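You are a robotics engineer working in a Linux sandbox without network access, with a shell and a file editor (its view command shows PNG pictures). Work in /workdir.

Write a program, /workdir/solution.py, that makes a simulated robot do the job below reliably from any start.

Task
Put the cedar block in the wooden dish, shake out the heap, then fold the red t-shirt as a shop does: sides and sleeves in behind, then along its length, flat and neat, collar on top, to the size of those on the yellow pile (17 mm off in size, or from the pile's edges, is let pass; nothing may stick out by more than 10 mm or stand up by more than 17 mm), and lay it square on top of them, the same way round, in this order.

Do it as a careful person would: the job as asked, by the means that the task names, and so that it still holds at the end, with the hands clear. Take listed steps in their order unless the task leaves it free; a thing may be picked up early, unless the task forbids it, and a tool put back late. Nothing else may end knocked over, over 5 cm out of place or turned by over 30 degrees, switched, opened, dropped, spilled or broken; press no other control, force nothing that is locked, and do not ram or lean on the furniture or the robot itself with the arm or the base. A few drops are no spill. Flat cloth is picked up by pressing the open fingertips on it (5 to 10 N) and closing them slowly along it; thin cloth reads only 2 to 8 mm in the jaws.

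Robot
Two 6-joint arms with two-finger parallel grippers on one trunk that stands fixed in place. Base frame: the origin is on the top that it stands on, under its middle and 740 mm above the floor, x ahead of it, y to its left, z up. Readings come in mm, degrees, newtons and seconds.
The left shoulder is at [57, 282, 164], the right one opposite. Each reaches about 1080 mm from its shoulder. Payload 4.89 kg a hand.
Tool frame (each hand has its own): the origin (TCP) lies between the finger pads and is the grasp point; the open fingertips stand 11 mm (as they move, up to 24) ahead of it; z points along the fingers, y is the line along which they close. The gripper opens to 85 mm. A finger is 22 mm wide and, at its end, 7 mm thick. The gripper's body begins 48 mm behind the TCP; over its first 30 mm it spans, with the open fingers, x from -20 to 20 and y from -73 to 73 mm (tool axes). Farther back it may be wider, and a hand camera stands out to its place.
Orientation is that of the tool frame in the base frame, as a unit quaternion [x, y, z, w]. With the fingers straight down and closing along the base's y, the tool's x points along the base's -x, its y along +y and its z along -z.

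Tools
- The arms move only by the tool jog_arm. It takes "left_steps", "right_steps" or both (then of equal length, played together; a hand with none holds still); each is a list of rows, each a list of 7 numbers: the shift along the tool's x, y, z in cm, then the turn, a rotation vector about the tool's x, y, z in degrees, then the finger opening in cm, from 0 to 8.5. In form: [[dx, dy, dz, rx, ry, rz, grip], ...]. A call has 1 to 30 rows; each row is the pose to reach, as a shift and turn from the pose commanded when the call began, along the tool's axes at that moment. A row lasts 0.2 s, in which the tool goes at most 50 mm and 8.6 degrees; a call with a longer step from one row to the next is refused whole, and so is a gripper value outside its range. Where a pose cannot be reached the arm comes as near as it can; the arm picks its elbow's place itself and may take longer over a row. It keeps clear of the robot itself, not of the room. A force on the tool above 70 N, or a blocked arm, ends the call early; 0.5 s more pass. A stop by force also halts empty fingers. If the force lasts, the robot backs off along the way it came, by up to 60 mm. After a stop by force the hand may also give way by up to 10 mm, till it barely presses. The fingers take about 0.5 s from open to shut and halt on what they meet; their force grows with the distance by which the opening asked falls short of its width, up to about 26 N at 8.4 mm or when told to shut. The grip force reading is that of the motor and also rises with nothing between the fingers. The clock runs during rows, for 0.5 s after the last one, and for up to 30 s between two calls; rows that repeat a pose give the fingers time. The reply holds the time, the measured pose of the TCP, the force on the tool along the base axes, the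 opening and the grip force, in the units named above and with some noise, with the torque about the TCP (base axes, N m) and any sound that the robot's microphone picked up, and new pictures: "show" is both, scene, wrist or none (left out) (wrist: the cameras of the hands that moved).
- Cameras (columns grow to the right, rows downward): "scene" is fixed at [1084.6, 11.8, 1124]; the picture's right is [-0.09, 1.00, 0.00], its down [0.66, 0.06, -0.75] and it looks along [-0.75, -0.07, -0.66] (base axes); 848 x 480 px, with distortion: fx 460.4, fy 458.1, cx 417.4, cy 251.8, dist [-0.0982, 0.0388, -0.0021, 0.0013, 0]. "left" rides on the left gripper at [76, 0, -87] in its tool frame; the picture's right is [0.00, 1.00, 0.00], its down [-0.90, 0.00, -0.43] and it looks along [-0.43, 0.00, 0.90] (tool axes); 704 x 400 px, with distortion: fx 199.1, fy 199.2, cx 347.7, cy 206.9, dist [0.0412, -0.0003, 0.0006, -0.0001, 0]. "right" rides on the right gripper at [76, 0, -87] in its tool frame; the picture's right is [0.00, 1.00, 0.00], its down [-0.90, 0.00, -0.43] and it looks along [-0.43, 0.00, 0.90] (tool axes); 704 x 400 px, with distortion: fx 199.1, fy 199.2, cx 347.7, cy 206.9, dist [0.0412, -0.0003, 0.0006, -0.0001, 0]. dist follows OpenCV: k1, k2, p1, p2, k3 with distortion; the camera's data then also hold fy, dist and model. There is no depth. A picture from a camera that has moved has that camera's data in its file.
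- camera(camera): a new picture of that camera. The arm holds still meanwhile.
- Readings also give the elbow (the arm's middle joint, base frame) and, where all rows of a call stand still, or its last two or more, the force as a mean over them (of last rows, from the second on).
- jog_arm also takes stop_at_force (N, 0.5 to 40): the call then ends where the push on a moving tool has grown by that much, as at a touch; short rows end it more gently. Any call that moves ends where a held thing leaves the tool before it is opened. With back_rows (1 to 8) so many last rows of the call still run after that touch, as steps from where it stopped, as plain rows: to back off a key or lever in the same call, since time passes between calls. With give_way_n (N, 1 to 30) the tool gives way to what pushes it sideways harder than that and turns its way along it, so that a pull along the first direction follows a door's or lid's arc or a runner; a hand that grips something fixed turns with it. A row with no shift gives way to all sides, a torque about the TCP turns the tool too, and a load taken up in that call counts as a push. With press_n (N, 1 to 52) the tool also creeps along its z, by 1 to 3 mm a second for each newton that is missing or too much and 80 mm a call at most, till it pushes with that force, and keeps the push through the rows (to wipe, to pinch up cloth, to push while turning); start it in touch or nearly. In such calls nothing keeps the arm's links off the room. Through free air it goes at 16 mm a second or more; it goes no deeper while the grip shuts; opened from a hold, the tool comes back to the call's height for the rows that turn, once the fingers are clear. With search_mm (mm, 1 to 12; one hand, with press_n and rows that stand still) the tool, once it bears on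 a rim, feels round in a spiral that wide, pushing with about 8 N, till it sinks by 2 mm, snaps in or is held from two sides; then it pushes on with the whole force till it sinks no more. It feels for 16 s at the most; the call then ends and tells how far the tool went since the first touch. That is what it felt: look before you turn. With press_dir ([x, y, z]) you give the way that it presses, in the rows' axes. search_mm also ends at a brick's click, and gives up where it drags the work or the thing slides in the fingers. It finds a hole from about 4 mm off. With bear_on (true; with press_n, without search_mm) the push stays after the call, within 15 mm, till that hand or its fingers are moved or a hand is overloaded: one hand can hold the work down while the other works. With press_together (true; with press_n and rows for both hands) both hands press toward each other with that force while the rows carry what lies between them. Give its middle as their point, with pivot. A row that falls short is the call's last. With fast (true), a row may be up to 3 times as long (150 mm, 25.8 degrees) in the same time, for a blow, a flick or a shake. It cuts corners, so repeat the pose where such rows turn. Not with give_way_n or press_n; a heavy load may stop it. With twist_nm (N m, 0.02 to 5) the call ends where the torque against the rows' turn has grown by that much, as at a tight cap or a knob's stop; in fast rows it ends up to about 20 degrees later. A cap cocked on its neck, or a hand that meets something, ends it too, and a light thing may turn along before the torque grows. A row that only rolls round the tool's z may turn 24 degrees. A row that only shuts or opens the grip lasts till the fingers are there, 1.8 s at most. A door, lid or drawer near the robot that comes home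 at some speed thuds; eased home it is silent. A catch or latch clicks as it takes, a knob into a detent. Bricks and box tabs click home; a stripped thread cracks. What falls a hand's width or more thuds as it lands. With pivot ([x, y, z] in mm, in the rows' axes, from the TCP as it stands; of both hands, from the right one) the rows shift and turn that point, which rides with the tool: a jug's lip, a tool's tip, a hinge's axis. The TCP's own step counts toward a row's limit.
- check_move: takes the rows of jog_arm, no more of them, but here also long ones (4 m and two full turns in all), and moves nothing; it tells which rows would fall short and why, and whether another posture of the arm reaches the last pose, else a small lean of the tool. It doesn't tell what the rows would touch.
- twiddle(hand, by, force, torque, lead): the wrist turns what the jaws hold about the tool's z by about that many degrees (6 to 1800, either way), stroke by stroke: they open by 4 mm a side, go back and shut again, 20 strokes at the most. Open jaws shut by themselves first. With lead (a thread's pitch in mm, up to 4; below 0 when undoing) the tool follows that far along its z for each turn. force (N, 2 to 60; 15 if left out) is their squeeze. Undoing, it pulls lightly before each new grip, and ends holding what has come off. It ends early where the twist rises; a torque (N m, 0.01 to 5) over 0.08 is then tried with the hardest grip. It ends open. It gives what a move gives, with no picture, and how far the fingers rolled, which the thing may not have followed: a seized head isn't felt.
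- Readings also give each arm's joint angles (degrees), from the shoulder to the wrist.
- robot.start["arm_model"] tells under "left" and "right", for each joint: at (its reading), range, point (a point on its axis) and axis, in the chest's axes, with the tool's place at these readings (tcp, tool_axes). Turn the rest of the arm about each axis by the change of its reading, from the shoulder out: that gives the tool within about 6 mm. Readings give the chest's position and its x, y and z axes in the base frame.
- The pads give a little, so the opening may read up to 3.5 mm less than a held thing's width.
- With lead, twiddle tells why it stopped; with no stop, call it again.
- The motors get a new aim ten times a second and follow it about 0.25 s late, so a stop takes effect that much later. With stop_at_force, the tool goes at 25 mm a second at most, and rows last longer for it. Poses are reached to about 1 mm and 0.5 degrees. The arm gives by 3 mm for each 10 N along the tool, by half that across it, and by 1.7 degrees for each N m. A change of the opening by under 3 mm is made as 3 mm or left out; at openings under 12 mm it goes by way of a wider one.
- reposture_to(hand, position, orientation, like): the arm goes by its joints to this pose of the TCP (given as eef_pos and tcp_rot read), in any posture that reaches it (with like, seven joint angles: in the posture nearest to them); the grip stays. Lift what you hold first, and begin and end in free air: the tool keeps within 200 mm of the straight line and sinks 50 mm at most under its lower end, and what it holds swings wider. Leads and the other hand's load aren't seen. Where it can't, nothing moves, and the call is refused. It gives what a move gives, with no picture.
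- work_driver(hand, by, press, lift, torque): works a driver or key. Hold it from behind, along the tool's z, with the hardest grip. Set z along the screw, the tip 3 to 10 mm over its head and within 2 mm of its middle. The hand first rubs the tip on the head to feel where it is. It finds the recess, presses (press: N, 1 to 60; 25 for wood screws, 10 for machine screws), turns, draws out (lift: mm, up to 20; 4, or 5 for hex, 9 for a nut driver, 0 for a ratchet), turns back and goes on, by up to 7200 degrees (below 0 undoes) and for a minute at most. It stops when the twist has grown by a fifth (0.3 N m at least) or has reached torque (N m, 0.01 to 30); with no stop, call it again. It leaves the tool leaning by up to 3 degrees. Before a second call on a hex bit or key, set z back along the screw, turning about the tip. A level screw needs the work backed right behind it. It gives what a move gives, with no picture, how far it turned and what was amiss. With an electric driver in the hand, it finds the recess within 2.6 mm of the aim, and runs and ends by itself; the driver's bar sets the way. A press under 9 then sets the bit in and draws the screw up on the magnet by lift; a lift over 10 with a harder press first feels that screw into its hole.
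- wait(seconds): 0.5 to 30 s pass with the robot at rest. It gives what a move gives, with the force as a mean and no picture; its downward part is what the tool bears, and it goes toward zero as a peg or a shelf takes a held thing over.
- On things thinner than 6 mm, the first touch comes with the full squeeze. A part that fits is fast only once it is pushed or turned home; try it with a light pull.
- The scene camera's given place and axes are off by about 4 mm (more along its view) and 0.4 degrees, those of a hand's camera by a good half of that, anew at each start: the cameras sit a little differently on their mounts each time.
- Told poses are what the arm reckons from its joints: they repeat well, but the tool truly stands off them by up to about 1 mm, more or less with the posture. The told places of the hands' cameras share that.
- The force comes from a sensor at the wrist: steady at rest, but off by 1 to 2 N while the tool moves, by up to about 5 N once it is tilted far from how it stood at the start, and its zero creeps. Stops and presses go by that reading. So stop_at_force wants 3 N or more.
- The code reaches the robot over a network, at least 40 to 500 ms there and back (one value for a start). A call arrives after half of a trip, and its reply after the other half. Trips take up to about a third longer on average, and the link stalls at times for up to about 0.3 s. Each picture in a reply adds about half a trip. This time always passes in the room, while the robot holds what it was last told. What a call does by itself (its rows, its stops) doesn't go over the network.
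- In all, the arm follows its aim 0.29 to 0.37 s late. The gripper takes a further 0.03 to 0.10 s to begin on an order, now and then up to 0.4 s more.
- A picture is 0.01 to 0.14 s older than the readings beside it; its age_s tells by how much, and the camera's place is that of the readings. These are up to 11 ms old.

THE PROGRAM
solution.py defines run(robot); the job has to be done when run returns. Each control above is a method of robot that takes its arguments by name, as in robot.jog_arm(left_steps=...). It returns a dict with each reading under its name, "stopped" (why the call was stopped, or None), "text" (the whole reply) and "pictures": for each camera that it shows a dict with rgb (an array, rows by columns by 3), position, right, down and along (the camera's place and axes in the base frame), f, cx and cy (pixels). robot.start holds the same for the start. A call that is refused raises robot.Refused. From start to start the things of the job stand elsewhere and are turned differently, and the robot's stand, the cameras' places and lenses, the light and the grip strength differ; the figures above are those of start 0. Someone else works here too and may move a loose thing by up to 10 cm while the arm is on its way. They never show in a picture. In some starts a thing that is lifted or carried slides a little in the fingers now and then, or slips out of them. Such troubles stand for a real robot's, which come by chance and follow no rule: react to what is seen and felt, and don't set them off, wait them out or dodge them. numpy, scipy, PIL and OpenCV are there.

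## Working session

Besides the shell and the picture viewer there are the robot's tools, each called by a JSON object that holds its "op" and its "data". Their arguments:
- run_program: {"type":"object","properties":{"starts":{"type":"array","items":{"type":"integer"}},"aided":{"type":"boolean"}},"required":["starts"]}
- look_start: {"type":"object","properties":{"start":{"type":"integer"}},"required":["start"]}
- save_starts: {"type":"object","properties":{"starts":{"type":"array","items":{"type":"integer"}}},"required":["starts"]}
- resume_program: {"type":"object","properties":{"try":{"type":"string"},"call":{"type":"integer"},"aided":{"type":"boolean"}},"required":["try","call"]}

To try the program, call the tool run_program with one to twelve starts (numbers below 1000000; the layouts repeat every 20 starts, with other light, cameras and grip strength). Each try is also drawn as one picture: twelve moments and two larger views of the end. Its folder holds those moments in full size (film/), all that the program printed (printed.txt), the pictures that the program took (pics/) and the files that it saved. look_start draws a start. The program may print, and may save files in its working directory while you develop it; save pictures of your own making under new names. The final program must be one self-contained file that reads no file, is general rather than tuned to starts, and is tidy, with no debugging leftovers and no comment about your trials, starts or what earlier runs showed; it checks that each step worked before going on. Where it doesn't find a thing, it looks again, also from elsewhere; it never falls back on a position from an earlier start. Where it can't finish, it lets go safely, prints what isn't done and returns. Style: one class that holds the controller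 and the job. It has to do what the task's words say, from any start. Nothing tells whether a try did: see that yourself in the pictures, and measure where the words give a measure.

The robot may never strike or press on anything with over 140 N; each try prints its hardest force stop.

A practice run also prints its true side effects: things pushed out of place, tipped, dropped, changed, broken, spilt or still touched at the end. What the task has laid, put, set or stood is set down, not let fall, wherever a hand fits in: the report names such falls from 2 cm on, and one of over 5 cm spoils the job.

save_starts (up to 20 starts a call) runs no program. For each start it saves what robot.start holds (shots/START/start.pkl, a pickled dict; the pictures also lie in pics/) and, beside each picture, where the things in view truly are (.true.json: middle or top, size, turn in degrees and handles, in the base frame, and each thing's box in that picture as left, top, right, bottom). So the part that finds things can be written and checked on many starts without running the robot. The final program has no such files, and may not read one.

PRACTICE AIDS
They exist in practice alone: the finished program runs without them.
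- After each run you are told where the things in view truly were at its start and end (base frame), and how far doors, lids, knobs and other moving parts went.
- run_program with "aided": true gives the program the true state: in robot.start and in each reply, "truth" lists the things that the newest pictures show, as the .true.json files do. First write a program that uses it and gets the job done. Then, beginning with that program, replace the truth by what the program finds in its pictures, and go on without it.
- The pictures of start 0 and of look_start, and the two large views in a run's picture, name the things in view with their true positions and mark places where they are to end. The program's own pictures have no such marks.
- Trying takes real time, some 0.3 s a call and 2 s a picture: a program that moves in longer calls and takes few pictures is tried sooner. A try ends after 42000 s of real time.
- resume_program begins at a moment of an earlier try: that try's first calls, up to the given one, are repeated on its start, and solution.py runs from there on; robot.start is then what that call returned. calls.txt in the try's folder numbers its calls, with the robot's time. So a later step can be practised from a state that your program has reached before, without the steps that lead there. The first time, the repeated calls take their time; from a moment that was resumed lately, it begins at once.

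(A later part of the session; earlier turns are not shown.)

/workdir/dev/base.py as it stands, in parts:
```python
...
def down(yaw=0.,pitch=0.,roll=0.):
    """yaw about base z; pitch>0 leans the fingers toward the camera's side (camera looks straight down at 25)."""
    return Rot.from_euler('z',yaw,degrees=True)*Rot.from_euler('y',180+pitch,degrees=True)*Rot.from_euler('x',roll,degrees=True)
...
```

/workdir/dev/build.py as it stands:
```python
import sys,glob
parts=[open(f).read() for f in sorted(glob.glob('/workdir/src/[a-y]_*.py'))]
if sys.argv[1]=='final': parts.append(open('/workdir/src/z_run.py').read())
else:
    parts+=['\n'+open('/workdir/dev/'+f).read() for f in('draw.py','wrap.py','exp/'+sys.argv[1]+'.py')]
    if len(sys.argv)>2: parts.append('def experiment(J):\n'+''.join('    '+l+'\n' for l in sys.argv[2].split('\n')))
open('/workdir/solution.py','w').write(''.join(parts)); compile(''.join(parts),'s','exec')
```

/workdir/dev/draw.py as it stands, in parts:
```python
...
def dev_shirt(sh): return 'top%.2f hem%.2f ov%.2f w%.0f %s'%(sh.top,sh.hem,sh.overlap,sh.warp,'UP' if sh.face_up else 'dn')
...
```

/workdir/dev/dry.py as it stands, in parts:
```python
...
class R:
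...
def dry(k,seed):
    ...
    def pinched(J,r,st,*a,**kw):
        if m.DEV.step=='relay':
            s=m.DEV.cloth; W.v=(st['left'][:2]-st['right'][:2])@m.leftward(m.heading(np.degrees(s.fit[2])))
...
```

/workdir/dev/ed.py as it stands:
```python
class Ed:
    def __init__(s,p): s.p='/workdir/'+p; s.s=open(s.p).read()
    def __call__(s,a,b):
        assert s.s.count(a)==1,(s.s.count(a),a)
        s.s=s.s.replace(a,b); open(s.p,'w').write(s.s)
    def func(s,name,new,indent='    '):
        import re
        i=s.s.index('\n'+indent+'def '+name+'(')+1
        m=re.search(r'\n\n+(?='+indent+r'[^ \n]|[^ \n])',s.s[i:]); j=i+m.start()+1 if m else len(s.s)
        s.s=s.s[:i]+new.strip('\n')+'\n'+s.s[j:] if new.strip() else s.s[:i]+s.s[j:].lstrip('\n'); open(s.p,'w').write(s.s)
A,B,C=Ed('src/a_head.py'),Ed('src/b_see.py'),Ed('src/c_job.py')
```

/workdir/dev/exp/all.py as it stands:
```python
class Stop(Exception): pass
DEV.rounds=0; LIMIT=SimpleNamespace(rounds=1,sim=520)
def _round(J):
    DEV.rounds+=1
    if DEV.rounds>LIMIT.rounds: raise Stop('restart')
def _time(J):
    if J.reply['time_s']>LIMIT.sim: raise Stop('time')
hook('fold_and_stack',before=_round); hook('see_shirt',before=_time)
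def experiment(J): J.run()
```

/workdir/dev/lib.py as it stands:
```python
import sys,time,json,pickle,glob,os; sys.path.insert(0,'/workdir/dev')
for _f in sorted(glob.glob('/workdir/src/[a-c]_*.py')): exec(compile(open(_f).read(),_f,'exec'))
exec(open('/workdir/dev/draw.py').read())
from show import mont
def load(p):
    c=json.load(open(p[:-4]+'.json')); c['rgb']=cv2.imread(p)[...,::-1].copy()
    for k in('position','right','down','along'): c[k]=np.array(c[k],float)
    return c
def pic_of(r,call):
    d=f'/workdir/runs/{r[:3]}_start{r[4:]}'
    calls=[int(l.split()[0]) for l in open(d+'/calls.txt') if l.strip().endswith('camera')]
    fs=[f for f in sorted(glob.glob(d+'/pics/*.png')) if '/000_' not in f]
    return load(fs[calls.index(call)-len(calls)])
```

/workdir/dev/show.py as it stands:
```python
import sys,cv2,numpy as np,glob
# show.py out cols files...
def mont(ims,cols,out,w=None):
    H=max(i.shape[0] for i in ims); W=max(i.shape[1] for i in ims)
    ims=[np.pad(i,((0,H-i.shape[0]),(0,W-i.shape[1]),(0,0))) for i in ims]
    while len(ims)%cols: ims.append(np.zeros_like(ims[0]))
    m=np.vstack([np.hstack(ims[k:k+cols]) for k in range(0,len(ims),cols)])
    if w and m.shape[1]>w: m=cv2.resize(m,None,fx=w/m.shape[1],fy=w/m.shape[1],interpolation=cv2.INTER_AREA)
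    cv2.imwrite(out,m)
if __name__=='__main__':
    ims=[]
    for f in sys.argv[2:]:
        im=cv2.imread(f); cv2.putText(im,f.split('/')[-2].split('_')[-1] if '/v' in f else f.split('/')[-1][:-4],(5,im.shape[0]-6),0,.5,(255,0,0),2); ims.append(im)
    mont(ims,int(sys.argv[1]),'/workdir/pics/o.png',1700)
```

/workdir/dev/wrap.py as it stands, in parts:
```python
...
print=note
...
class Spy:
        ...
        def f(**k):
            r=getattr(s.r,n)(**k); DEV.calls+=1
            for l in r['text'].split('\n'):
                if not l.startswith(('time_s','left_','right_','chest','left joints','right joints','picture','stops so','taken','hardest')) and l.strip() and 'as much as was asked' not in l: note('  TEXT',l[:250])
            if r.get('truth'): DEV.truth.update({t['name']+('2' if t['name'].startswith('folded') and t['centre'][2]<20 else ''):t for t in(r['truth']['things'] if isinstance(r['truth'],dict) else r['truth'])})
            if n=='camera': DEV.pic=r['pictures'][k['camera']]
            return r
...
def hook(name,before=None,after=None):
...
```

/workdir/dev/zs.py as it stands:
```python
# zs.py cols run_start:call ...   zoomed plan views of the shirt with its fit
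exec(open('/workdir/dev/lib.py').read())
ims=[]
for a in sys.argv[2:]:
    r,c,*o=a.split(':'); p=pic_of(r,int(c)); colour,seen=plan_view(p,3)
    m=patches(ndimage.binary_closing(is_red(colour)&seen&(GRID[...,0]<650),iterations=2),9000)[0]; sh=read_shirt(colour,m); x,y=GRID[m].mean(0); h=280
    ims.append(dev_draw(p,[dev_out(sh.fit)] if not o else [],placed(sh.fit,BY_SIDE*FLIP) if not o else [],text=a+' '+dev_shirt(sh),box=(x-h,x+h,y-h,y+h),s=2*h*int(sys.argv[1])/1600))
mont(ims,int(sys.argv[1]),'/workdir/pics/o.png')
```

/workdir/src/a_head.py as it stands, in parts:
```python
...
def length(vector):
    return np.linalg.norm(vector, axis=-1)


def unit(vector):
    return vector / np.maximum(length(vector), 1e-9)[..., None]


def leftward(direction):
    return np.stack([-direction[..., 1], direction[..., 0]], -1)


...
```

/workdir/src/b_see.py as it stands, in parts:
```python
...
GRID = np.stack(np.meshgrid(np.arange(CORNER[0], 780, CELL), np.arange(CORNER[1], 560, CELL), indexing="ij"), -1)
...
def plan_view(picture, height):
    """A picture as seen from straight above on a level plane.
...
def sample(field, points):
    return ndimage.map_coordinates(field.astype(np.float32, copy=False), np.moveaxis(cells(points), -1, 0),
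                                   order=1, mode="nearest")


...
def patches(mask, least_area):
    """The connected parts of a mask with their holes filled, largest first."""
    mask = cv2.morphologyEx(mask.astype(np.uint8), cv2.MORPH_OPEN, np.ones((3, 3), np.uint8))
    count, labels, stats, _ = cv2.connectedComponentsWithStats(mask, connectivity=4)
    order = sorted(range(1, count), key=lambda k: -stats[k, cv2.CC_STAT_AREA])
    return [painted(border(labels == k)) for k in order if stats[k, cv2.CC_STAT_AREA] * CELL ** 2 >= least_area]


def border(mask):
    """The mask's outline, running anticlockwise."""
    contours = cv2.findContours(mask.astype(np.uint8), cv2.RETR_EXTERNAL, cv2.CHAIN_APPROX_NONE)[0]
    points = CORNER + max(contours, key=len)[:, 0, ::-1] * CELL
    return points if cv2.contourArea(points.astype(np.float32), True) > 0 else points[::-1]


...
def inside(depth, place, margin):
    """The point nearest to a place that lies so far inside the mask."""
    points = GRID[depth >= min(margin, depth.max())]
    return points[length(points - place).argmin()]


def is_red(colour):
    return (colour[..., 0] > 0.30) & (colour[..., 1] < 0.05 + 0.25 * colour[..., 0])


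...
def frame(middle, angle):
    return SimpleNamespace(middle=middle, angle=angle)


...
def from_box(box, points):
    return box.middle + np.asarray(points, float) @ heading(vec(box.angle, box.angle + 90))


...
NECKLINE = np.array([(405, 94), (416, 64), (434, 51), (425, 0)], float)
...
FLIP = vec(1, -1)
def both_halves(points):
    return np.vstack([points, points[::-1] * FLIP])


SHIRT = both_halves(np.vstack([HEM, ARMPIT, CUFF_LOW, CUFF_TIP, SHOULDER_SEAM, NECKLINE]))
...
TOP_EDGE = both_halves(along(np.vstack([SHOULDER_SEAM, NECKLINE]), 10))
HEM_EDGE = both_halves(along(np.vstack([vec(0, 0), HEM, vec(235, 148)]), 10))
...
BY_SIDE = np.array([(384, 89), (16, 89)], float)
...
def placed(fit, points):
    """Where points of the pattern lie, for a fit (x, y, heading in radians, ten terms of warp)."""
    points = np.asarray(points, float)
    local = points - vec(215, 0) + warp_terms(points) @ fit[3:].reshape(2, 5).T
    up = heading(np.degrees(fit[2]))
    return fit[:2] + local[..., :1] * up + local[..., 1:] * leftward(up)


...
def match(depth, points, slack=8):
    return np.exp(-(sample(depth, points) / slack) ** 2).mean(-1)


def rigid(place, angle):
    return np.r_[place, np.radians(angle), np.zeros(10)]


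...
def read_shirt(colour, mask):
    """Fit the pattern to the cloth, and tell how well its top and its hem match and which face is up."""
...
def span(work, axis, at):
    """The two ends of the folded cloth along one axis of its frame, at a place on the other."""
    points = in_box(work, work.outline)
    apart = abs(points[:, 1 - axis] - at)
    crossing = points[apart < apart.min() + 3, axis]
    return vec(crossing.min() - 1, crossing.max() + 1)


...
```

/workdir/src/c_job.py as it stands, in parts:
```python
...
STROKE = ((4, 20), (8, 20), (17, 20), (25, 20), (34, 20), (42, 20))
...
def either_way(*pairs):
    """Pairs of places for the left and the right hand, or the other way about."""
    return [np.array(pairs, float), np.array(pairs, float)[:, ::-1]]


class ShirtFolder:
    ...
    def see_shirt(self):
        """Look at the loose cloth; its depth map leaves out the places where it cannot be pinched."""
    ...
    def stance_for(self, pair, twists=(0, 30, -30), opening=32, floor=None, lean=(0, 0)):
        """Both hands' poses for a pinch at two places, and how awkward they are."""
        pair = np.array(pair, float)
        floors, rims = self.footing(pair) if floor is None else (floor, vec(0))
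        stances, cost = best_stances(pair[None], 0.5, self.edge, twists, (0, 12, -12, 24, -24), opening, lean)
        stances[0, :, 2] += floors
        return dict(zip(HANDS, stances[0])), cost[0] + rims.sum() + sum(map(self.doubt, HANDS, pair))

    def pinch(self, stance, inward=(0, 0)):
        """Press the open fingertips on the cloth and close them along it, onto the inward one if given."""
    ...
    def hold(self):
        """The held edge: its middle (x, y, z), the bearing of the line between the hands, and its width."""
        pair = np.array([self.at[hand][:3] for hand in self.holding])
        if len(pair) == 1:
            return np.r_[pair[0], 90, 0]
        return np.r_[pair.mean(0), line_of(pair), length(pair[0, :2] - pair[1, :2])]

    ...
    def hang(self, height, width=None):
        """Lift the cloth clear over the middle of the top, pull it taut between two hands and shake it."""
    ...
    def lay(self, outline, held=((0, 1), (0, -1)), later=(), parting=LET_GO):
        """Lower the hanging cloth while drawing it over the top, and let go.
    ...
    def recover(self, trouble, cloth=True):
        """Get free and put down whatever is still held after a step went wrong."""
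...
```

```bash
cd /workdir; cat > /tmp/t.py <<'E'
exec(open('/workdir/dev/lib.py').read())
def see(r,c):
    p=pic_of(r,c); colour,seen=plan_view(p,3)
    m=patches(ndimage.binary_closing(is_red(colour)&seen&(GRID[...,0]<650),iterations=2),9000)[0]; return read_shirt(colour,m)
G={'Tn':'036_100:56 036_101:56 036_103:56 036_105:58 036_109:77 036_113:71 036_114:70 036_115:57 036_119:57 038_112:56 038_116:56 038_117:56 038_134:56',
'Tf good':'036_103:75 036_105:89 036_107:52 038_108:66 038_117:113 038_130:68',
'Tf bad':'036_106:80 038_111:71 038_111:89 038_111:107 038_117:74 038_117:92 038_118:68 038_118:86 038_118:104 038_134:74 038_134:92'}
for k,v in G.items():
    print(k)
    for a in v.split():
        r,c=a.split(':'); sh=see(r,int(c)); f=frame(sh.fit[:2],np.degrees(sh.fit[2])); f.outline=border(sh.mask)
        L=[max(np.ptp(span(f,0,s*v)) for v in range(35,80,4)) for s in(1,-1)]
        inner=TOP_EDGE[abs(TOP_EDGE[:,1])<105]
        print(' ',a,dev_shirt(sh),np.round(L),'inner %.2f'%match(sh.depth,placed(sh.fit,inner)),'len',np.round([length(np.diff(placed(sh.fit,[(0,v),(434,v)]),axis=0))[0] for v in(51,-51)]),'d',np.round(sample(sh.depth,placed(sh.fit,[(426,51),(426,-51)]))))
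E
python3 /tmp/t.py; python3 dev/zs.py 4 036_103:56 036_105:58 038_108:66 036_100:56 038_104:67 038_134:113 038_127:116 036_106:89 036_110:107 038_102:63 038_118:124 036_105:100
```

```text
Tn
  036_100:56 top0.74 hem0.97 ov0.94 w14 UP [425. 421.] inner 0.71 len [427. 427.] d [4. 3.]
  036_101:56 top0.77 hem0.98 ov0.93 w15 UP [422. 420.] inner 0.72 len [423. 422.] d [6. 4.]
  036_103:56 top0.63 hem0.97 ov0.93 w14 UP [425. 422.] inner 0.55 len [427. 426.] d [5. 4.]
  036_105:58 top0.72 hem0.97 ov0.92 w14 UP [415. 416.] inner 0.68 len [422. 418.] d [-1.  3.]
  036_109:77 top0.80 hem0.98 ov0.94 w14 UP [424. 420.] inner 0.77 len [426. 424.] d [3. 3.]
  036_113:71 top0.89 hem0.98 ov0.95 w12 UP [417. 422.] inner 0.89 len [419. 421.] d [4. 5.]
  036_114:70 top0.78 hem0.97 ov0.94 w9 UP [415. 423.] inner 0.74 len [420. 419.] d [-0.  5.]
  036_115:57 top0.79 hem0.97 ov0.90 w11 UP [426. 434.] inner 0.87 len [427. 430.] d [ 5. -0.]
  036_119:57 top0.75 hem0.98 ov0.93 w15 UP [419. 421.] inner 0.73 len [423. 424.] d [3. 2.]
  038_112:56 top0.74 hem0.98 ov0.93 w13 UP [426. 425.] inner 0.70 len [429. 427.] d [4. 3.]
  038_116:56 top0.76 hem0.98 ov0.95 w13 UP [421. 419.] inner 0.72 len [423. 421.] d [4. 3.]
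  038_117:56 top0.71 hem0.99 ov0.93 w14 UP [416. 426.] inner 0.65 len [423. 428.] d [-0.  5.]
  038_134:56 top0.71 hem0.92 ov0.92 w12 UP [416. 427.] inner 0.68 len [421. 422.] d [-2.  4.]
Tf good
  036_103:75 top0.84 hem0.99 ov0.95 w15 UP [434. 430.] inner 0.81 len [434. 431.] d [5. 5.]
  036_105:89 top0.75 hem0.98 ov0.93 w13 dn [431. 434.] inner 0.69 len [434. 435.] d [1. 2.]
  036_107:52 top0.90 hem0.97 ov0.96 w13 UP [430. 428.] inner 0.90 len [434. 433.] d [2. 4.]
  038_108:66 top0.72 hem0.97 ov0.93 w14 UP [403. 426.] inner 0.67 len [419. 426.] d [-11.  -0.]
  038_117:113 top0.91 hem0.98 ov0.93 w18 UP [440. 442.] inner 0.92 len [439. 442.] d [6. 3.]
  038_130:68 top0.89 hem0.99 ov0.93 w11 UP [430. 435.] inner 0.87 len [434. 433.] d [-2.  5.]
Tf bad
  036_106:80 top0.44 hem0.97 ov0.90 w21 dn [406. 379.] inner 0.35 len [405. 404.] d [  6. -20.]
  038_111:71 top0.50 hem0.96 ov0.92 w19 UP [392. 400.] inner 0.54 len [405. 410.] d [-9. -4.]
  038_111:89 top0.54 hem0.98 ov0.93 w18 UP [400. 402.] inner 0.59 len [411. 413.] d [-7. -4.]
  038_111:107 top0.54 hem0.97 ov0.93 w20 UP [399. 406.] inner 0.60 len [411. 413.] d [-9. -2.]
  038_117:74 top0.60 hem0.93 ov0.93 w23 UP [386. 410.] inner 0.53 len [409. 412.] d [-17.  -0.]
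  038_117:92 top0.66 hem0.97 ov0.92 w22 UP [392. 398.] inner 0.68 len [406. 407.] d [-9. -3.]
  038_118:68 top0.69 hem0.96 ov0.95 w24 UP [386. 424.] inner 0.61 len [406. 414.] d [-12.   3.]
  038_118:86 top0.41 hem0.97 ov0.92 w25 UP [374. 376.] inner 0.47 len [388. 390.] d [-8. -8.]
  038_118:104 top0.43 hem0.99 ov0.93 w24 UP [378. 378.] inner 0.45 len [393. 394.] d [-11. -11.]
  038_134:74 top0.37 hem0.92 ov0.89 w18 UP [384. 384.] inner 0.34 len [403. 400.] d [-12. -12.]
  038_134:92 top0.50 hem0.91 ov0.91 w19 UP [394. 404.] inner 0.47 len [412. 414.] d [-11.  -3.]
```

View /workdir/pics/o.png

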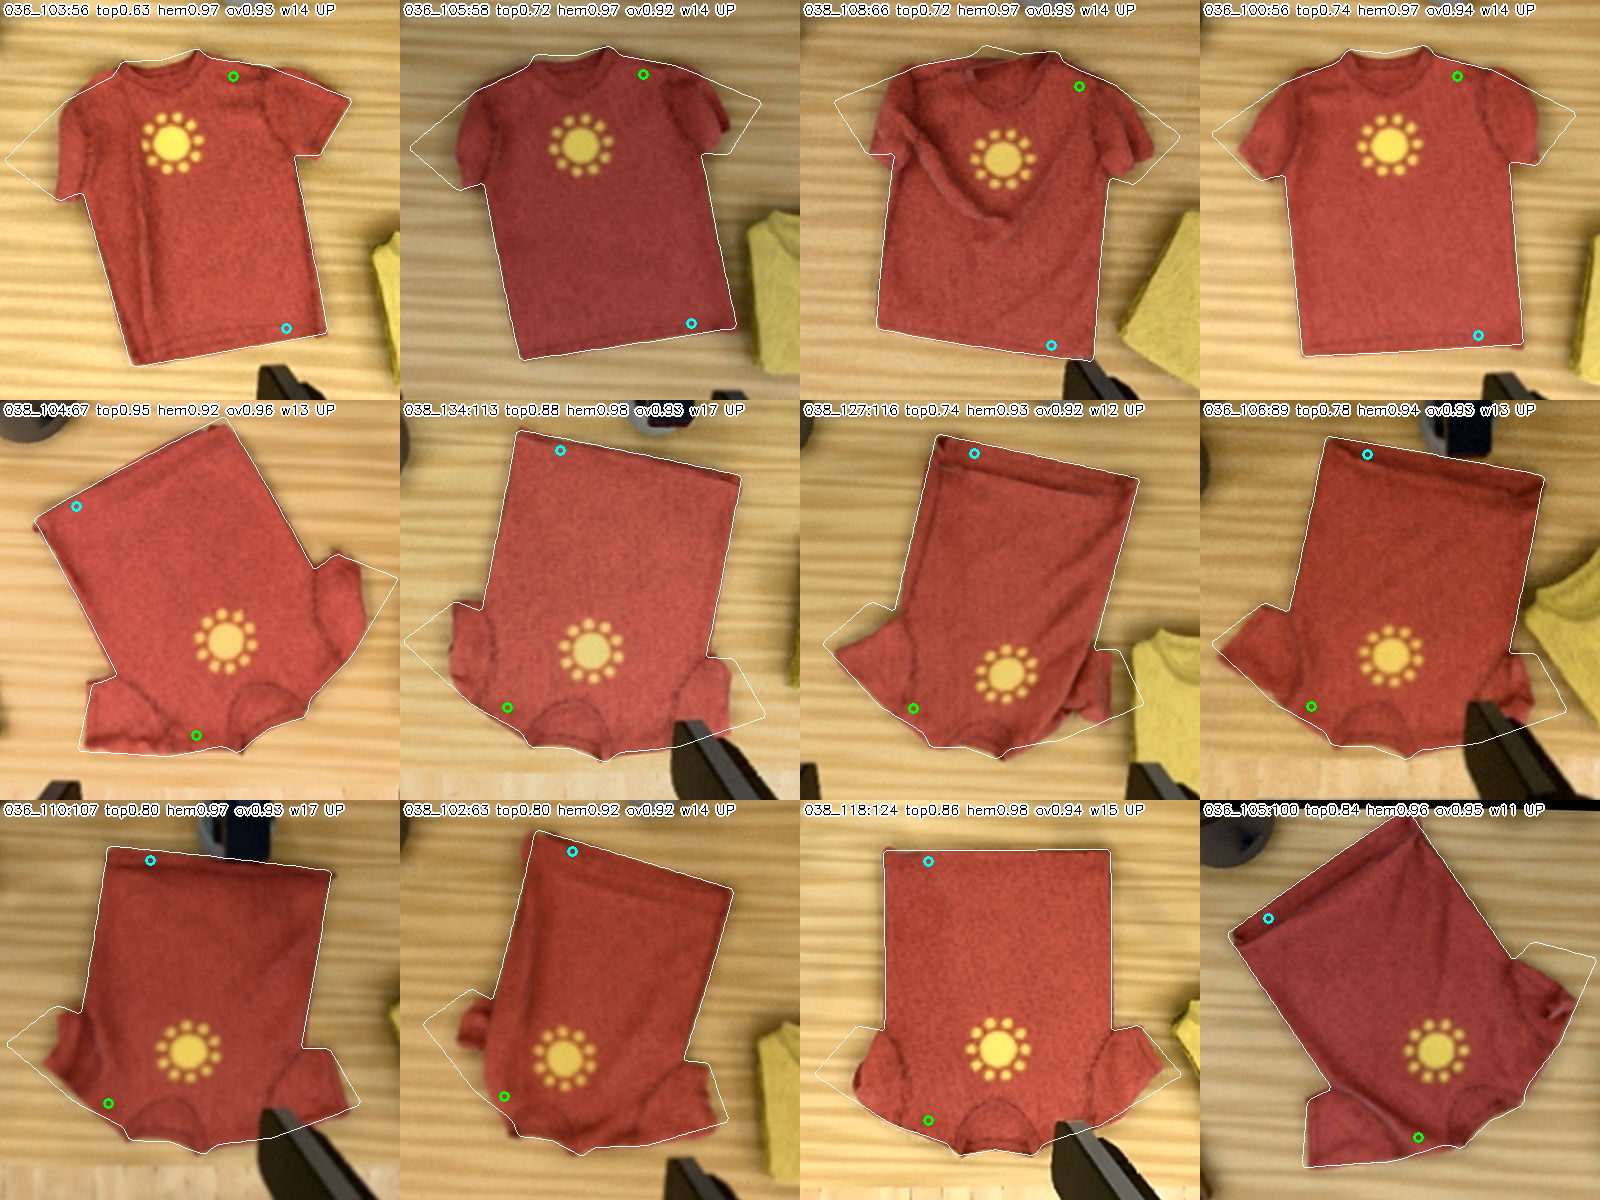

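```bash
cd /workdir; cat dev/dry.py; cat dev/alldry.sh; python3 dev/lg.py 038 126 | cut -c1-200 | head -30; python3 dev/show.py 4 $(ls runs/038_start126/v*.jpg | head -8)
```

```text
# kinematic dry run of solution.py with made-up cloth: dry.py layout seed
import sys,os,pickle,numpy as np,importlib.util,time
from scipy.spatial.transform import Rotation as Rot
sys.path.insert(0,'/workdir/dev'); from lay import layouts
EDGE={6:470,10:470,14:524,15:520,19:570}; L=layouts()
class R:
    class Refused(Exception): pass
    def __init__(s,k,m):
        s.st={a:b for a,b in pickle.load(open(f'/workdir/shots/{k}/start.pkl','rb')).items() if a not in('pictures',)}; s.st['text']=''; s.start=dict(s.st); s.m=m
    def camera(s,camera): return dict(s.st,pictures={camera:None})
    def wait(s,seconds): return dict(s.st)
    def jog_arm(s,left_steps=None,right_steps=None,fast=False,stop_at_force=None,**k):
        s.st['stopped']=None
        for h,rows in (('left',left_steps),('right',right_steps)):
            if not rows: continue
            assert len(rows)<=30
            a=np.array([[0]*7]+rows); m=3 if fast else 1
            assert np.linalg.norm(np.diff(a[:,:3],axis=0),axis=1).max()<=5*m and a[:,6].min()>=0 and a[:,6].max()<=8.5
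            Q=Rot.from_rotvec(a[:,3:6],degrees=True); assert np.degrees((Q[:-1].inv()*Q[1:]).magnitude()).max()<=8.6*m
            i=-1
            if stop_at_force and left_steps and right_steps: i=min(len(rows),1); s.st['stopped']='touch'
            R0=Rot.from_quat(s.st[h+'_tcp_rot']); s.st[h+'_eef_pos']=list(s.st[h+'_eef_pos']+R0.apply(a[i,:3]*10)); s.st[h+'_tcp_rot']=list((R0*Q[i]).as_quat())
            s.st[h+'_opening']=a[i,6]*10 or (3 if s.m.DEV.step!='move_block' else 35)
            y=s.m.DEV.job.at[h][3]; s.st[h+'_joint angles']=[0]*6+[y if h=='left' else -y]
        s.st['time_s']+=.2*len(left_steps or right_steps)+.5
        return dict(s.st)
def dry(k,seed):
    os.makedirs(f'/tmp/dry{k}',exist_ok=True); os.chdir(f'/tmp/dry{k}'); sp=importlib.util.spec_from_file_location('sol','/workdir/solution.py'); m=importlib.util.module_from_spec(sp); sp.loader.exec_module(m)
    m.DEV.quiet=True; m.DEV.step=''; T=L[k]; rng=np.random.default_rng(seed); C=m.ShirtFolder; vec=m.vec; NS=m.SimpleNamespace
    def box(c,a,size):
        b=NS(middle=vec(*c[:2]),angle=a,size=size); b.mask=(abs(m.in_box(b,m.GRID))<size/2).all(-1); return b
    p,d,b=T['folded child t-shirt_top'],T['wooden dish'],T['cedar block']; W=NS(block=box(b['centre'],b['yaw'],m.BLOCK_SIZE),up=False); W.block.floor=42
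    C.on_table=lambda J,p,h:(np.zeros(m.GRID.shape[:2]+(3,)),True,True)
    m.relief=lambda *a:np.zeros(5)
    m.front_edge=lambda a,b:EDGE.get(k,624)
    C.find_pile=lambda J,_:box(p['centre'],p['yaw']+90,m.PILE_SIZE); C.find_dish=lambda J,_:box(d.get('top',d.get('centre')),d['yaw']+90,m.DISH_SIZE); C.find_block=lambda J,_:W.block
    m.hook('move_block',after=lambda J,r:setattr(W.block,'floor',m.DISH_FLOOR))
    c=vec(*T['red t-shirt']['centre'][:2]); W.poly=c+np.array([(55,-74),(40,-20),(100,0),(10,110),(-100,10),(-20,-60)]); W.motif=None
    def cloth(J,_,height=3):
        mask=m.painted(W.poly); col=np.zeros(m.GRID.shape[:2]+(3,))
        if W.motif is not None: col[m.length(m.GRID-W.motif)<25,1]=1
        s=m.read_shirt(col,mask); s.middle=m.GRID[mask].mean(0); s.whole=True; m.DEV.cloth=s; m.DEV.level=height; m.note('cloth',m.dev_shirt(s)); return s
    C.find_cloth=cloth
    def pinched(J,r,st,*a,**kw):
        if m.DEV.step=='relay':
            s=m.DEV.cloth; W.v=(st['left'][:2]-st['right'][:2])@m.leftward(m.heading(np.degrees(s.fit[2])))
    m.hook('pinch',after=pinched)
    def laid(J,F,outline,held=None,later=(),parting=None):
        W.poly=m.from_box(F,outline); up=W.motif is not None; W.motif=None
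        if m.DEV.step=='open_up':
            fit=m.rigid(m.from_box(F,(180,0)),F.angle+rng.choice([0,180,45,135,90,270])+rng.normal(0,15)); W.poly=m.placed(fit,np.vstack([m.SHIRT[:4],[(330,0)],m.SHIRT[-4:]])); W.motif=m.placed(fit,m.MOTIF) if rng.random()<.5 else None
        if m.DEV.step=='relay' and up!=((W.v>0)==(held is m.BY_TOP)): W.motif=m.from_box(F,m.MOTIF)
    m.hook('lay',after=laid); m.W=W
    def rect(J,L,up):
        W.poly=m.from_box(J.work,np.array([(1,1),(1,-1),(-1,-1),(-1,1)])*vec(L,184)/2); W.motif=J.work.middle if up else None
    m.hook('second_side',after=lambda J,r,w:rect(J,424,0))
    for n in('collar_down','tow','stack'): m.hook(n,after=lambda J,r,*a:rect(J,226,1))
    print(k,end=' '); m.run(R(k,m)); t=open('log.txt').read().split('\n')
    print('   ',[l.split('== ')[1][:4] for l in t if '== ' in l],[l.split('lay at ')[1] for l in t if 'lay at' in l][-2:],[l.split()[4] for l in t if ' room ' in l and 'setback' not in l],[l[15:] for l in t if 'setback' in l or 'done' in l][:4])
if __name__=='__main__':
    for k in eval(sys.argv[1]): dry(k,int(sys.argv[2])*100+k)
cd /workdir; python3 dev/build.py all; (timeout 560 python3 dev/dry.py "range(0,20,2)" ${1:-0} > /tmp/d0.txt 2>&1 &  timeout 560 python3 dev/dry.py "range(1,20,2)" ${1:-0} > /tmp/d1.txt 2>&1; wait); cat /tmp/d0.txt /tmp/d1.txt | tr -d "'," | paste - - | sed 's/move.*firs//' | cut -c1-200
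== 126
26 cloth top0.59 hem0.00 ov0.25 w11 UP CUT 0.228 cloth top0.51 hem0.00 ov0.34 w14 dn 0.2   == draw_out   pinched  r[66,132,0,0,12,0] o=5.2 F4   lay at [71,-39,72]
37 cloth top0.00 hem0.54 ov0.40 w27 dn 0.34   == open_up   == draw_out   pinched  r[274,-44,0,0] o=4.3 F8   lay at [71,-39,72]
46 cloth top0.71 hem0.32 ov0.50 w29 dn 0.44   == open_up   == draw_out   pinched l[440,-220,0,0] o=2.9 F4    lay at [71,-39,72]
55 cloth top0.41 hem0.42 ov0.47 w33 dn 0.39   == open_up   == draw_out   pinched  r[74,-100,0,90] o=3.6 F12   lay at [71,-39,72]
64 cloth top0.39 hem0.42 ov0.50 w31 dn 0.42   == open_up   == draw_out   pinched  r[182,-146,0,0] o=4.3 F9   lay at [71,-39,72]
73 cloth top0.70 hem0.33 ov0.51 w31 dn 0.43   == open_up   == draw_out   pinched  r[194,-130,0,0] o=4.3 F6   lay at [71,-39,72]
82 cloth top0.00 hem0.56 ov0.31 w23 dn 0.37   == open_up   == draw_out   pinched  r[246,-170,0,0] o=4.0 F6   lay at [71,-39,72]
91 cloth top0.40 hem0.33 ov0.37 w23 dn 0.34   == open_up   == draw_out   pinched l[342,-196,0,0] o=4.8 F6    lay at [71,-39,72]
100 cloth top0.22 hem0.43 ov0.38 w28 dn 0.34   == open_up   == draw_out   pinched  r[84,-72,0,0,12,0] o=3.6 F13   lay at [71,-39,72]
109 cloth top0.49 hem0.34 ov0.56 w35 dn 0.45   == open_up   == draw_out   pinched l[316,-194,0,0] o=4.3 F8    lay at [71,-39,72]
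118 cloth top0.46 hem0.36 ov0.46 w24 dn 0.41   == open_up   == draw_out   pinched l[470,-188,0,0] o=3.1 F4    lay at [71,-39,72]
127 cloth top0.56 hem0.34 ov0.40 w28 dn 0.39   == open_up   == draw_out   pinched  r[466,-206,0,0] o=4.0 F8   lay at [71,-39,72]
136 cloth top0.26 hem0.42 ov0.46 w35 dn 0.36   == open_up   == draw_out   pinched  r[262,-188,0,0] o=2.9 F8   lay at [71,-39,72]
```

View /workdir/pics/o.png

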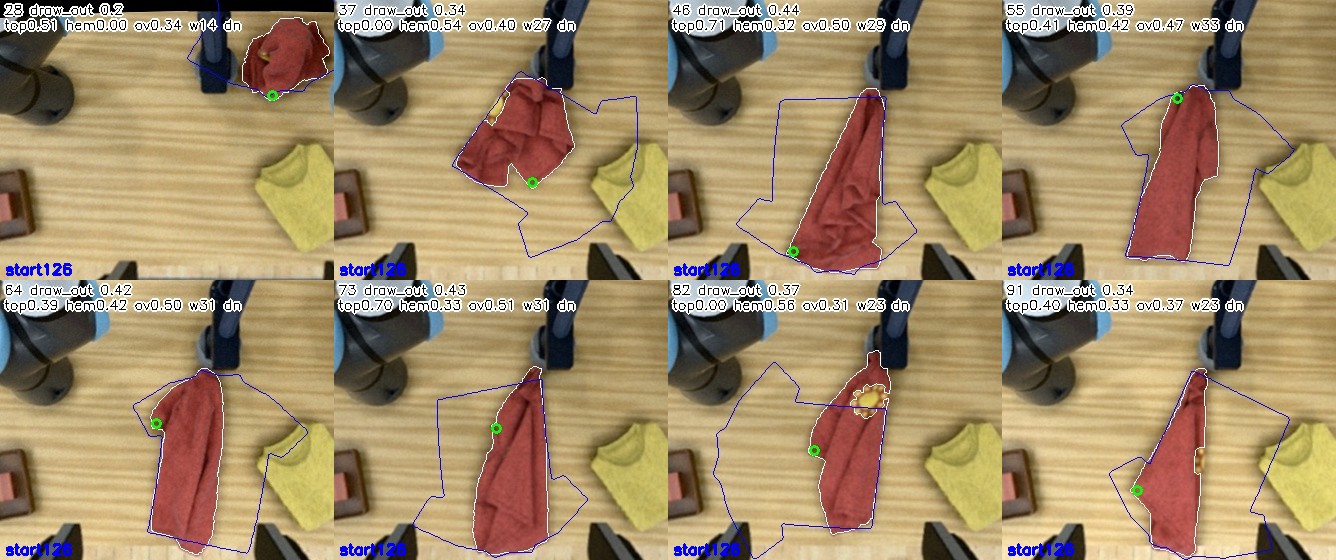

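```bash
cd /workdir; python3 dev/show.py 4 runs/038_start117/v092* runs/038_start111/v107* runs/038_start118/v104* runs/038_start134/v092* runs/038_start117/v103* runs/038_start111/v118* runs/038_start118/v115* runs/038_start134/v103* runs/038_start111/v061* runs/038_start118/v058* runs/038_start104/v057* runs/038_start116/v046* runs/038_start127/v044* runs/038_start127/v055* runs/038_start127/v066* runs/038_start127/v077*
```

```text
(no output)
```

View /workdir/pics/o.png

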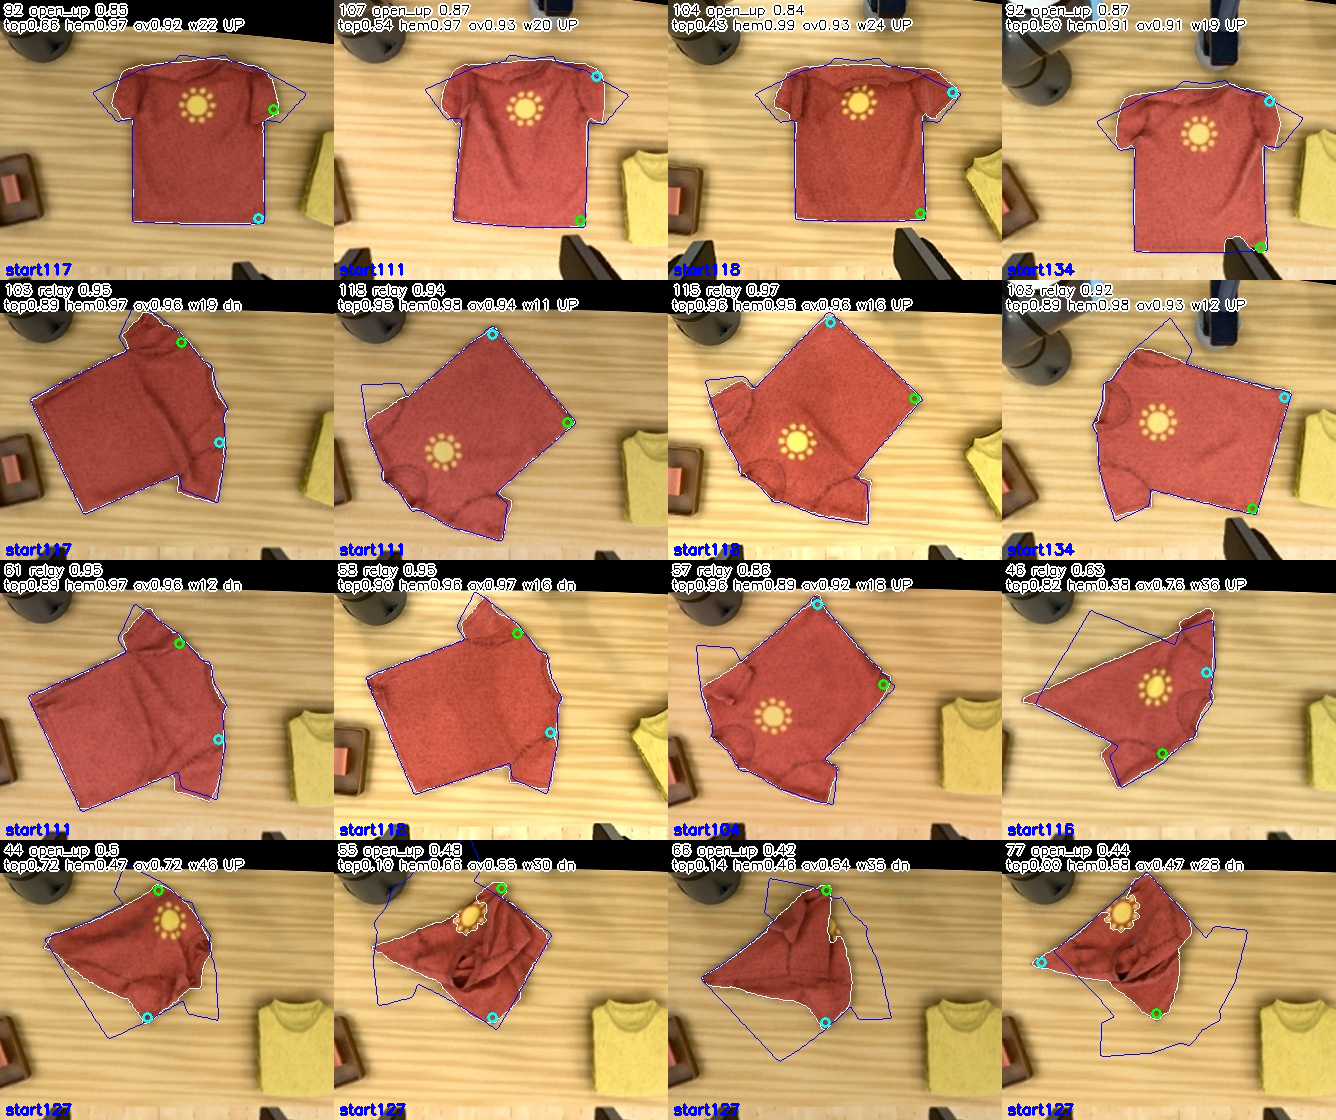

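```bash
cd /workdir; cp -r src dev/src_038; cat > /tmp/e.py <<'E'
exec(open('/workdir/dev/ed.py').read())
B('''# Where it is held by its top or its hem, as the left and the right hand lay it down.
BY_TOP, BY_HEM = np.array([(384, -118), (384, 118)], float), np.array([(14, 134), (14, -134)], float)
''','''# Where it is held by its top, its hem or its flank, as the left and the right hand lay it down.
BY_TOP = np.array([(384, -118), (384, 118)], float)
BY_HEM = np.array([(14, 134), (14, -134)], float)
BY_FLANK = np.array([(335, 190), (14, 134)], float)
''')
B('ROPE = np.array([(0, 40), (200, 120), (440, 60), (440, -60), (200, -120), (0, -40)], float)','ROPE = both_halves(np.array([(-20, 40), (200, 120), (440, 60)], float))')
B('''        shirt.flat = shirt.top > 0.72 and shirt.hem > 0.88 and shirt.overlap > 0.88 and shirt.warp < 26
''','''        collar_out = length(placed(fit, COLLAR_TIPS) - placed(fit, COLLAR_TIPS * (0, 1))).min() > 415
        shirt.flat = collar_out and shirt.top > 0.6 and shirt.hem > 0.88 and shirt.overlap > 0.88 and shirt.warp < 26
''')
B('''TRUNK_EDGE = np.vstack([TOP_EDGE, HEM_EDGE])
''','''TRUNK_EDGE = np.vstack([TOP_EDGE, HEM_EDGE])
COLLAR_TIPS = both_halves(NECKLINE[2:3])
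''')
C.func('relay','''
    def relay(self, shirt, last):
        """Take the shirt by an edge that shows clearly, shake it and lay it anew. Gives that edge, if there was one.

        The face that hangs toward the robot comes to lie underneath. The shirt lies best when it is laid
        by its top without being turned over; a lay by its flank leads up to that, and one by its hem to both.
        """
        choices = []
        for held, known, liking in ((BY_TOP, shirt.top > 0.7 and shirt.overlap > 0.72, (0, 140)),
                                    (BY_FLANK, shirt.hem > 0.8 and shirt.overlap > 0.82, (70, 70)),
                                    (BY_HEM, shirt.hem > 0.68 and shirt.overlap > 0.6, (200, 200))):
            for turned in (False, True) if known else ():
                wanted = placed(shirt.fit, held * FLIP if turned else held)
                pair = [inside(shirt.depth, place, 13) for place in wanted]
                astray = length(pair - wanted)[int(held is BY_FLANK):].max()
                stance, cost = self.stance_for(pair)
                face_up = shirt.face_up != turned
                cost += liking[turned] + (astray / 12) ** 4 + 150 * (not face_up) + 300 * (held is last)
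                choices.append((cost, stance, held, face_up))
        cost, stance, held, face_up = min(choices, key=lambda choice: choice[0], default=(np.inf,) * 4)
        if cost > 900:
            return None
        if face_up and held is not BY_HEM:
            next_pair = BY_SIDE * FLIP if held is BY_TOP else BY_TOP
        else:
            next_pair = BY_FLANK if face_up else BY_FLANK * FLIP
        self.pinch(stance)
        if held is BY_FLANK:
            self.hang(470)
        else:
            self.hang(440, np.clip(length(held[0] - held[1]), self.hold()[4] + 6, self.hold()[4] + 25))
        later = [([[next_pair]], np.inf)]
        if held is BY_HEM and face_up != shirt.face_up:
            self.lay(SHIRT, held, later + [([[held, held - (40, 0)]], np.inf)], STROKE)
        else:
            self.lay(SHIRT, held, later)
        return held
''')
C.func('shake_out','''
    def shake_out(self):
        """Work the cloth until it lies flat and face up; gives the stance for its first fold."""
        self.ends, held, relays = [], None, 0
        for count in range(18):
            try:
                shirt = self.see_shirt()
                if (held is BY_TOP or count > 11) and shirt.face_up and shirt.flat:
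                    stance, cost = self.stance_for(placed(shirt.fit, BY_SIDE * FLIP + ((0, 0), (0, 5))), (0, 20, -20))
                    if cost < 900:
                        return stance
                self.setbacks += count > 5
                held = self.relay(shirt, held) if relays < 6 else None
                relays = 0 if held is None else relays + 1
                if held is None:
                    (self.open_up if self.ends else self.draw_out)(shirt)
            except RuntimeError as trouble:
                self.recover(trouble)
        raise RuntimeError("the shirt does not come to lie flat")
''')
C('either_way([(12, 0), (420, 0)])','either_way([(-12, 0), (420, 0)])')
C('''        for end in ends:
            pair = [inside(shirt.depth, place, 12) for place in (end, far)]
            bias = self.luck.uniform(0, 10) + 10 * max(220 - length(end - far), 0)
            choices += [(stance, cost + bias) for stance, cost in map(self.stance_for, (pair, pair[::-1]))]
''','''        for end in ends:
            for inset in (0, 25, 50):
                pair = [inside(shirt.depth, place, 12) for place in (end + inset * unit(far - end), far)]
                bias = self.luck.uniform(0, 10) + 10 * max(220 - length(end - far), 0) + 6 * inset
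                choices += [(stance, cost + bias) for stance, cost in map(self.stance_for, (pair, pair[::-1]))]
''')
C('(beside > leeway) & (beside < 120)','(beside > leeway) & (beside < 40)')
C('[(-40, 2, 80, -3), (-14, 1, 63, -3), (0, 1, 53, -3)]','[(-40, 2, 80, -2), (-14, 1, 63, -1.5), (0, 1, 53, -1.5)]')
E
python3 /tmp/e.py; python3 - <<'E'
p='/workdir/dev/dry.py'; s=open(p).read()
a=s.index("    def pinched(J"); b=s.index("    m.hook('lay'")
s=s[:a]+'''    def pinched(J,r,st,*a,**kw):
        if m.DEV.step=='relay':
            s=m.DEV.cloth; W.turned=(s.fit[:2]-st['right'][:2])@m.leftward(st['left'][:2]-st['right'][:2])>0
    m.hook('pinch',after=pinched); W.seq=[]
    def laid(J,F,outline,held=None,later=(),parting=None):
        W.poly=m.from_box(F,outline); up=W.motif is not None; W.motif=None
        if m.DEV.step=='open_up':
            full=rng.random()<.6; a=rng.choice([90,270]) if full else rng.choice([0,180,45,135,90,270])
            fit=m.rigid(m.from_box(F,(170,0)),F.angle+a+rng.normal(0,12)); W.poly=m.placed(fit,m.SHIRT if full else np.vstack([m.SHIRT[:4],[(330,0)],m.SHIRT[-4:]])); W.motif=m.placed(fit,m.MOTIF) if rng.random()<.5 else None
            W.seq.append('o%s%d%s'%('F' if full else 'h',a,'d' if W.motif is None else 'U'))
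        if m.DEV.step=='relay':
            if up!=W.turned: W.motif=m.from_box(F,m.MOTIF)
            W.seq.append('THS'[(held is m.BY_HEM)+2*(held is m.BY_FLANK)]+'nf'[int(W.turned)]+('d' if W.motif is None else 'U'))
'''+s[b:]
s=s.replace("print('   ',[l.split('== ')[1][:4] for l in t if '== ' in l],","print('   ',W.seq,[l.split('== ')[1][:4] for l in t if '== ' in l],")
open(p,'w').write(s)
E
sed -i 's/sim=520/sim=700/' dev/exp/all.py; time sh dev/alldry.sh 0
```

```text
0 ok 255 6	    [oh135U SnU TnU] [ seco coll stac] [[153 -62 90] [282 -132 102]] [] [ done]
2 ok 222 5	    [oF90U TnU] [ seco coll stac] [[153 -62 90] [294 -143 96]] [] [ done]
4 ok 256 6	    [oh270U SnU TnU] [ seco coll stac] [[200 -213 114] [294 -155 96]] [] [ done]
6 ok 236 5	    [oF270U TnU] [ seco coll stac tow stac] [[83 -85 72] [189 -213 108]] [] [ done]
8 ok 266 6	    [oF90d SfU TnU] [ seco coll stac tow stac] [[141 -50 84] [282 -155 102]] [] [ done]
10 ok 258 6	    [oh180U SnU TnU] [ seco coll stac] [[83 9 96] [177 -97 108]] [] [ done]
12 ok 257 7	    [oF270U SnU TnU] [ seco coll stac] [[153 -62 90] [282 -143 102]] [] [ done]
14 ok 254 6	    [oh135d SfU TnU] [ seco coll stac] [[118 -62 90] [224 -120 108]] [] [ done]
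16 ok 260 6	    [oF270U SnU TnU] [ seco coll stac] [[153 -62 90] [270 -96 102]] [] [ done]
18 ok 223 5	    [oF90U TnU] [ seco coll stac] [[153 -62 90] [282 -132 102]] [] [ done]
1 ok 233 5	    [oF270d TfU] [ seco coll stac tow stac] [[212 -237 114] [223 -260 120]] [] [ done]
3 ok 253 6	    [oF90d SfU TnU] [ seco coll stac] [[153 -62 90] [281 -132 102]] [] [ done]
5 ok 252 6	    [oh0U Sfd TfU] [ seco coll stac] [[153 -62 90] [294 -143 96]] [] [ done]
7 ok 264 5	    [oh90U Sfd TfU] [ seco coll stac tow stac] [[153 -62 84] [247 -248 120]] [] [ done]
9 ok 286 7	    [oh270d HfU SnU TnU] [ seco coll stac] [[153 -62 90] [281 -132 102]] [] [ done]
11 ok 258 6	    [oF270U SnU TnU] [ seco coll stac] [[153 -62 90] [281 -132 102]] [] [ done]
13 ok 266 6	    [oh90U Sfd TfU] [ seco coll stac tow stac] [[106 -62 72] [235 -249 120]] [] [ done]
15 ok 265 6	    [oh90U Sfd TfU] [ seco coll stac tow stac] [[95 -85 78] [212 -237 120]] [] [ done]
17 ok 258 6	    [oh0U SnU TnU] [ seco coll stac] [[153 -62 90] [270 -97 102]] [] [ done]
19 ok 234 5	    [oF90U TnU] [ seco coll stac tow stac] [[95 -62 66] [189 -272 120]] [] [ done]
real	0m59.621s
user	1m45.559s
sys	0m10.487s
```

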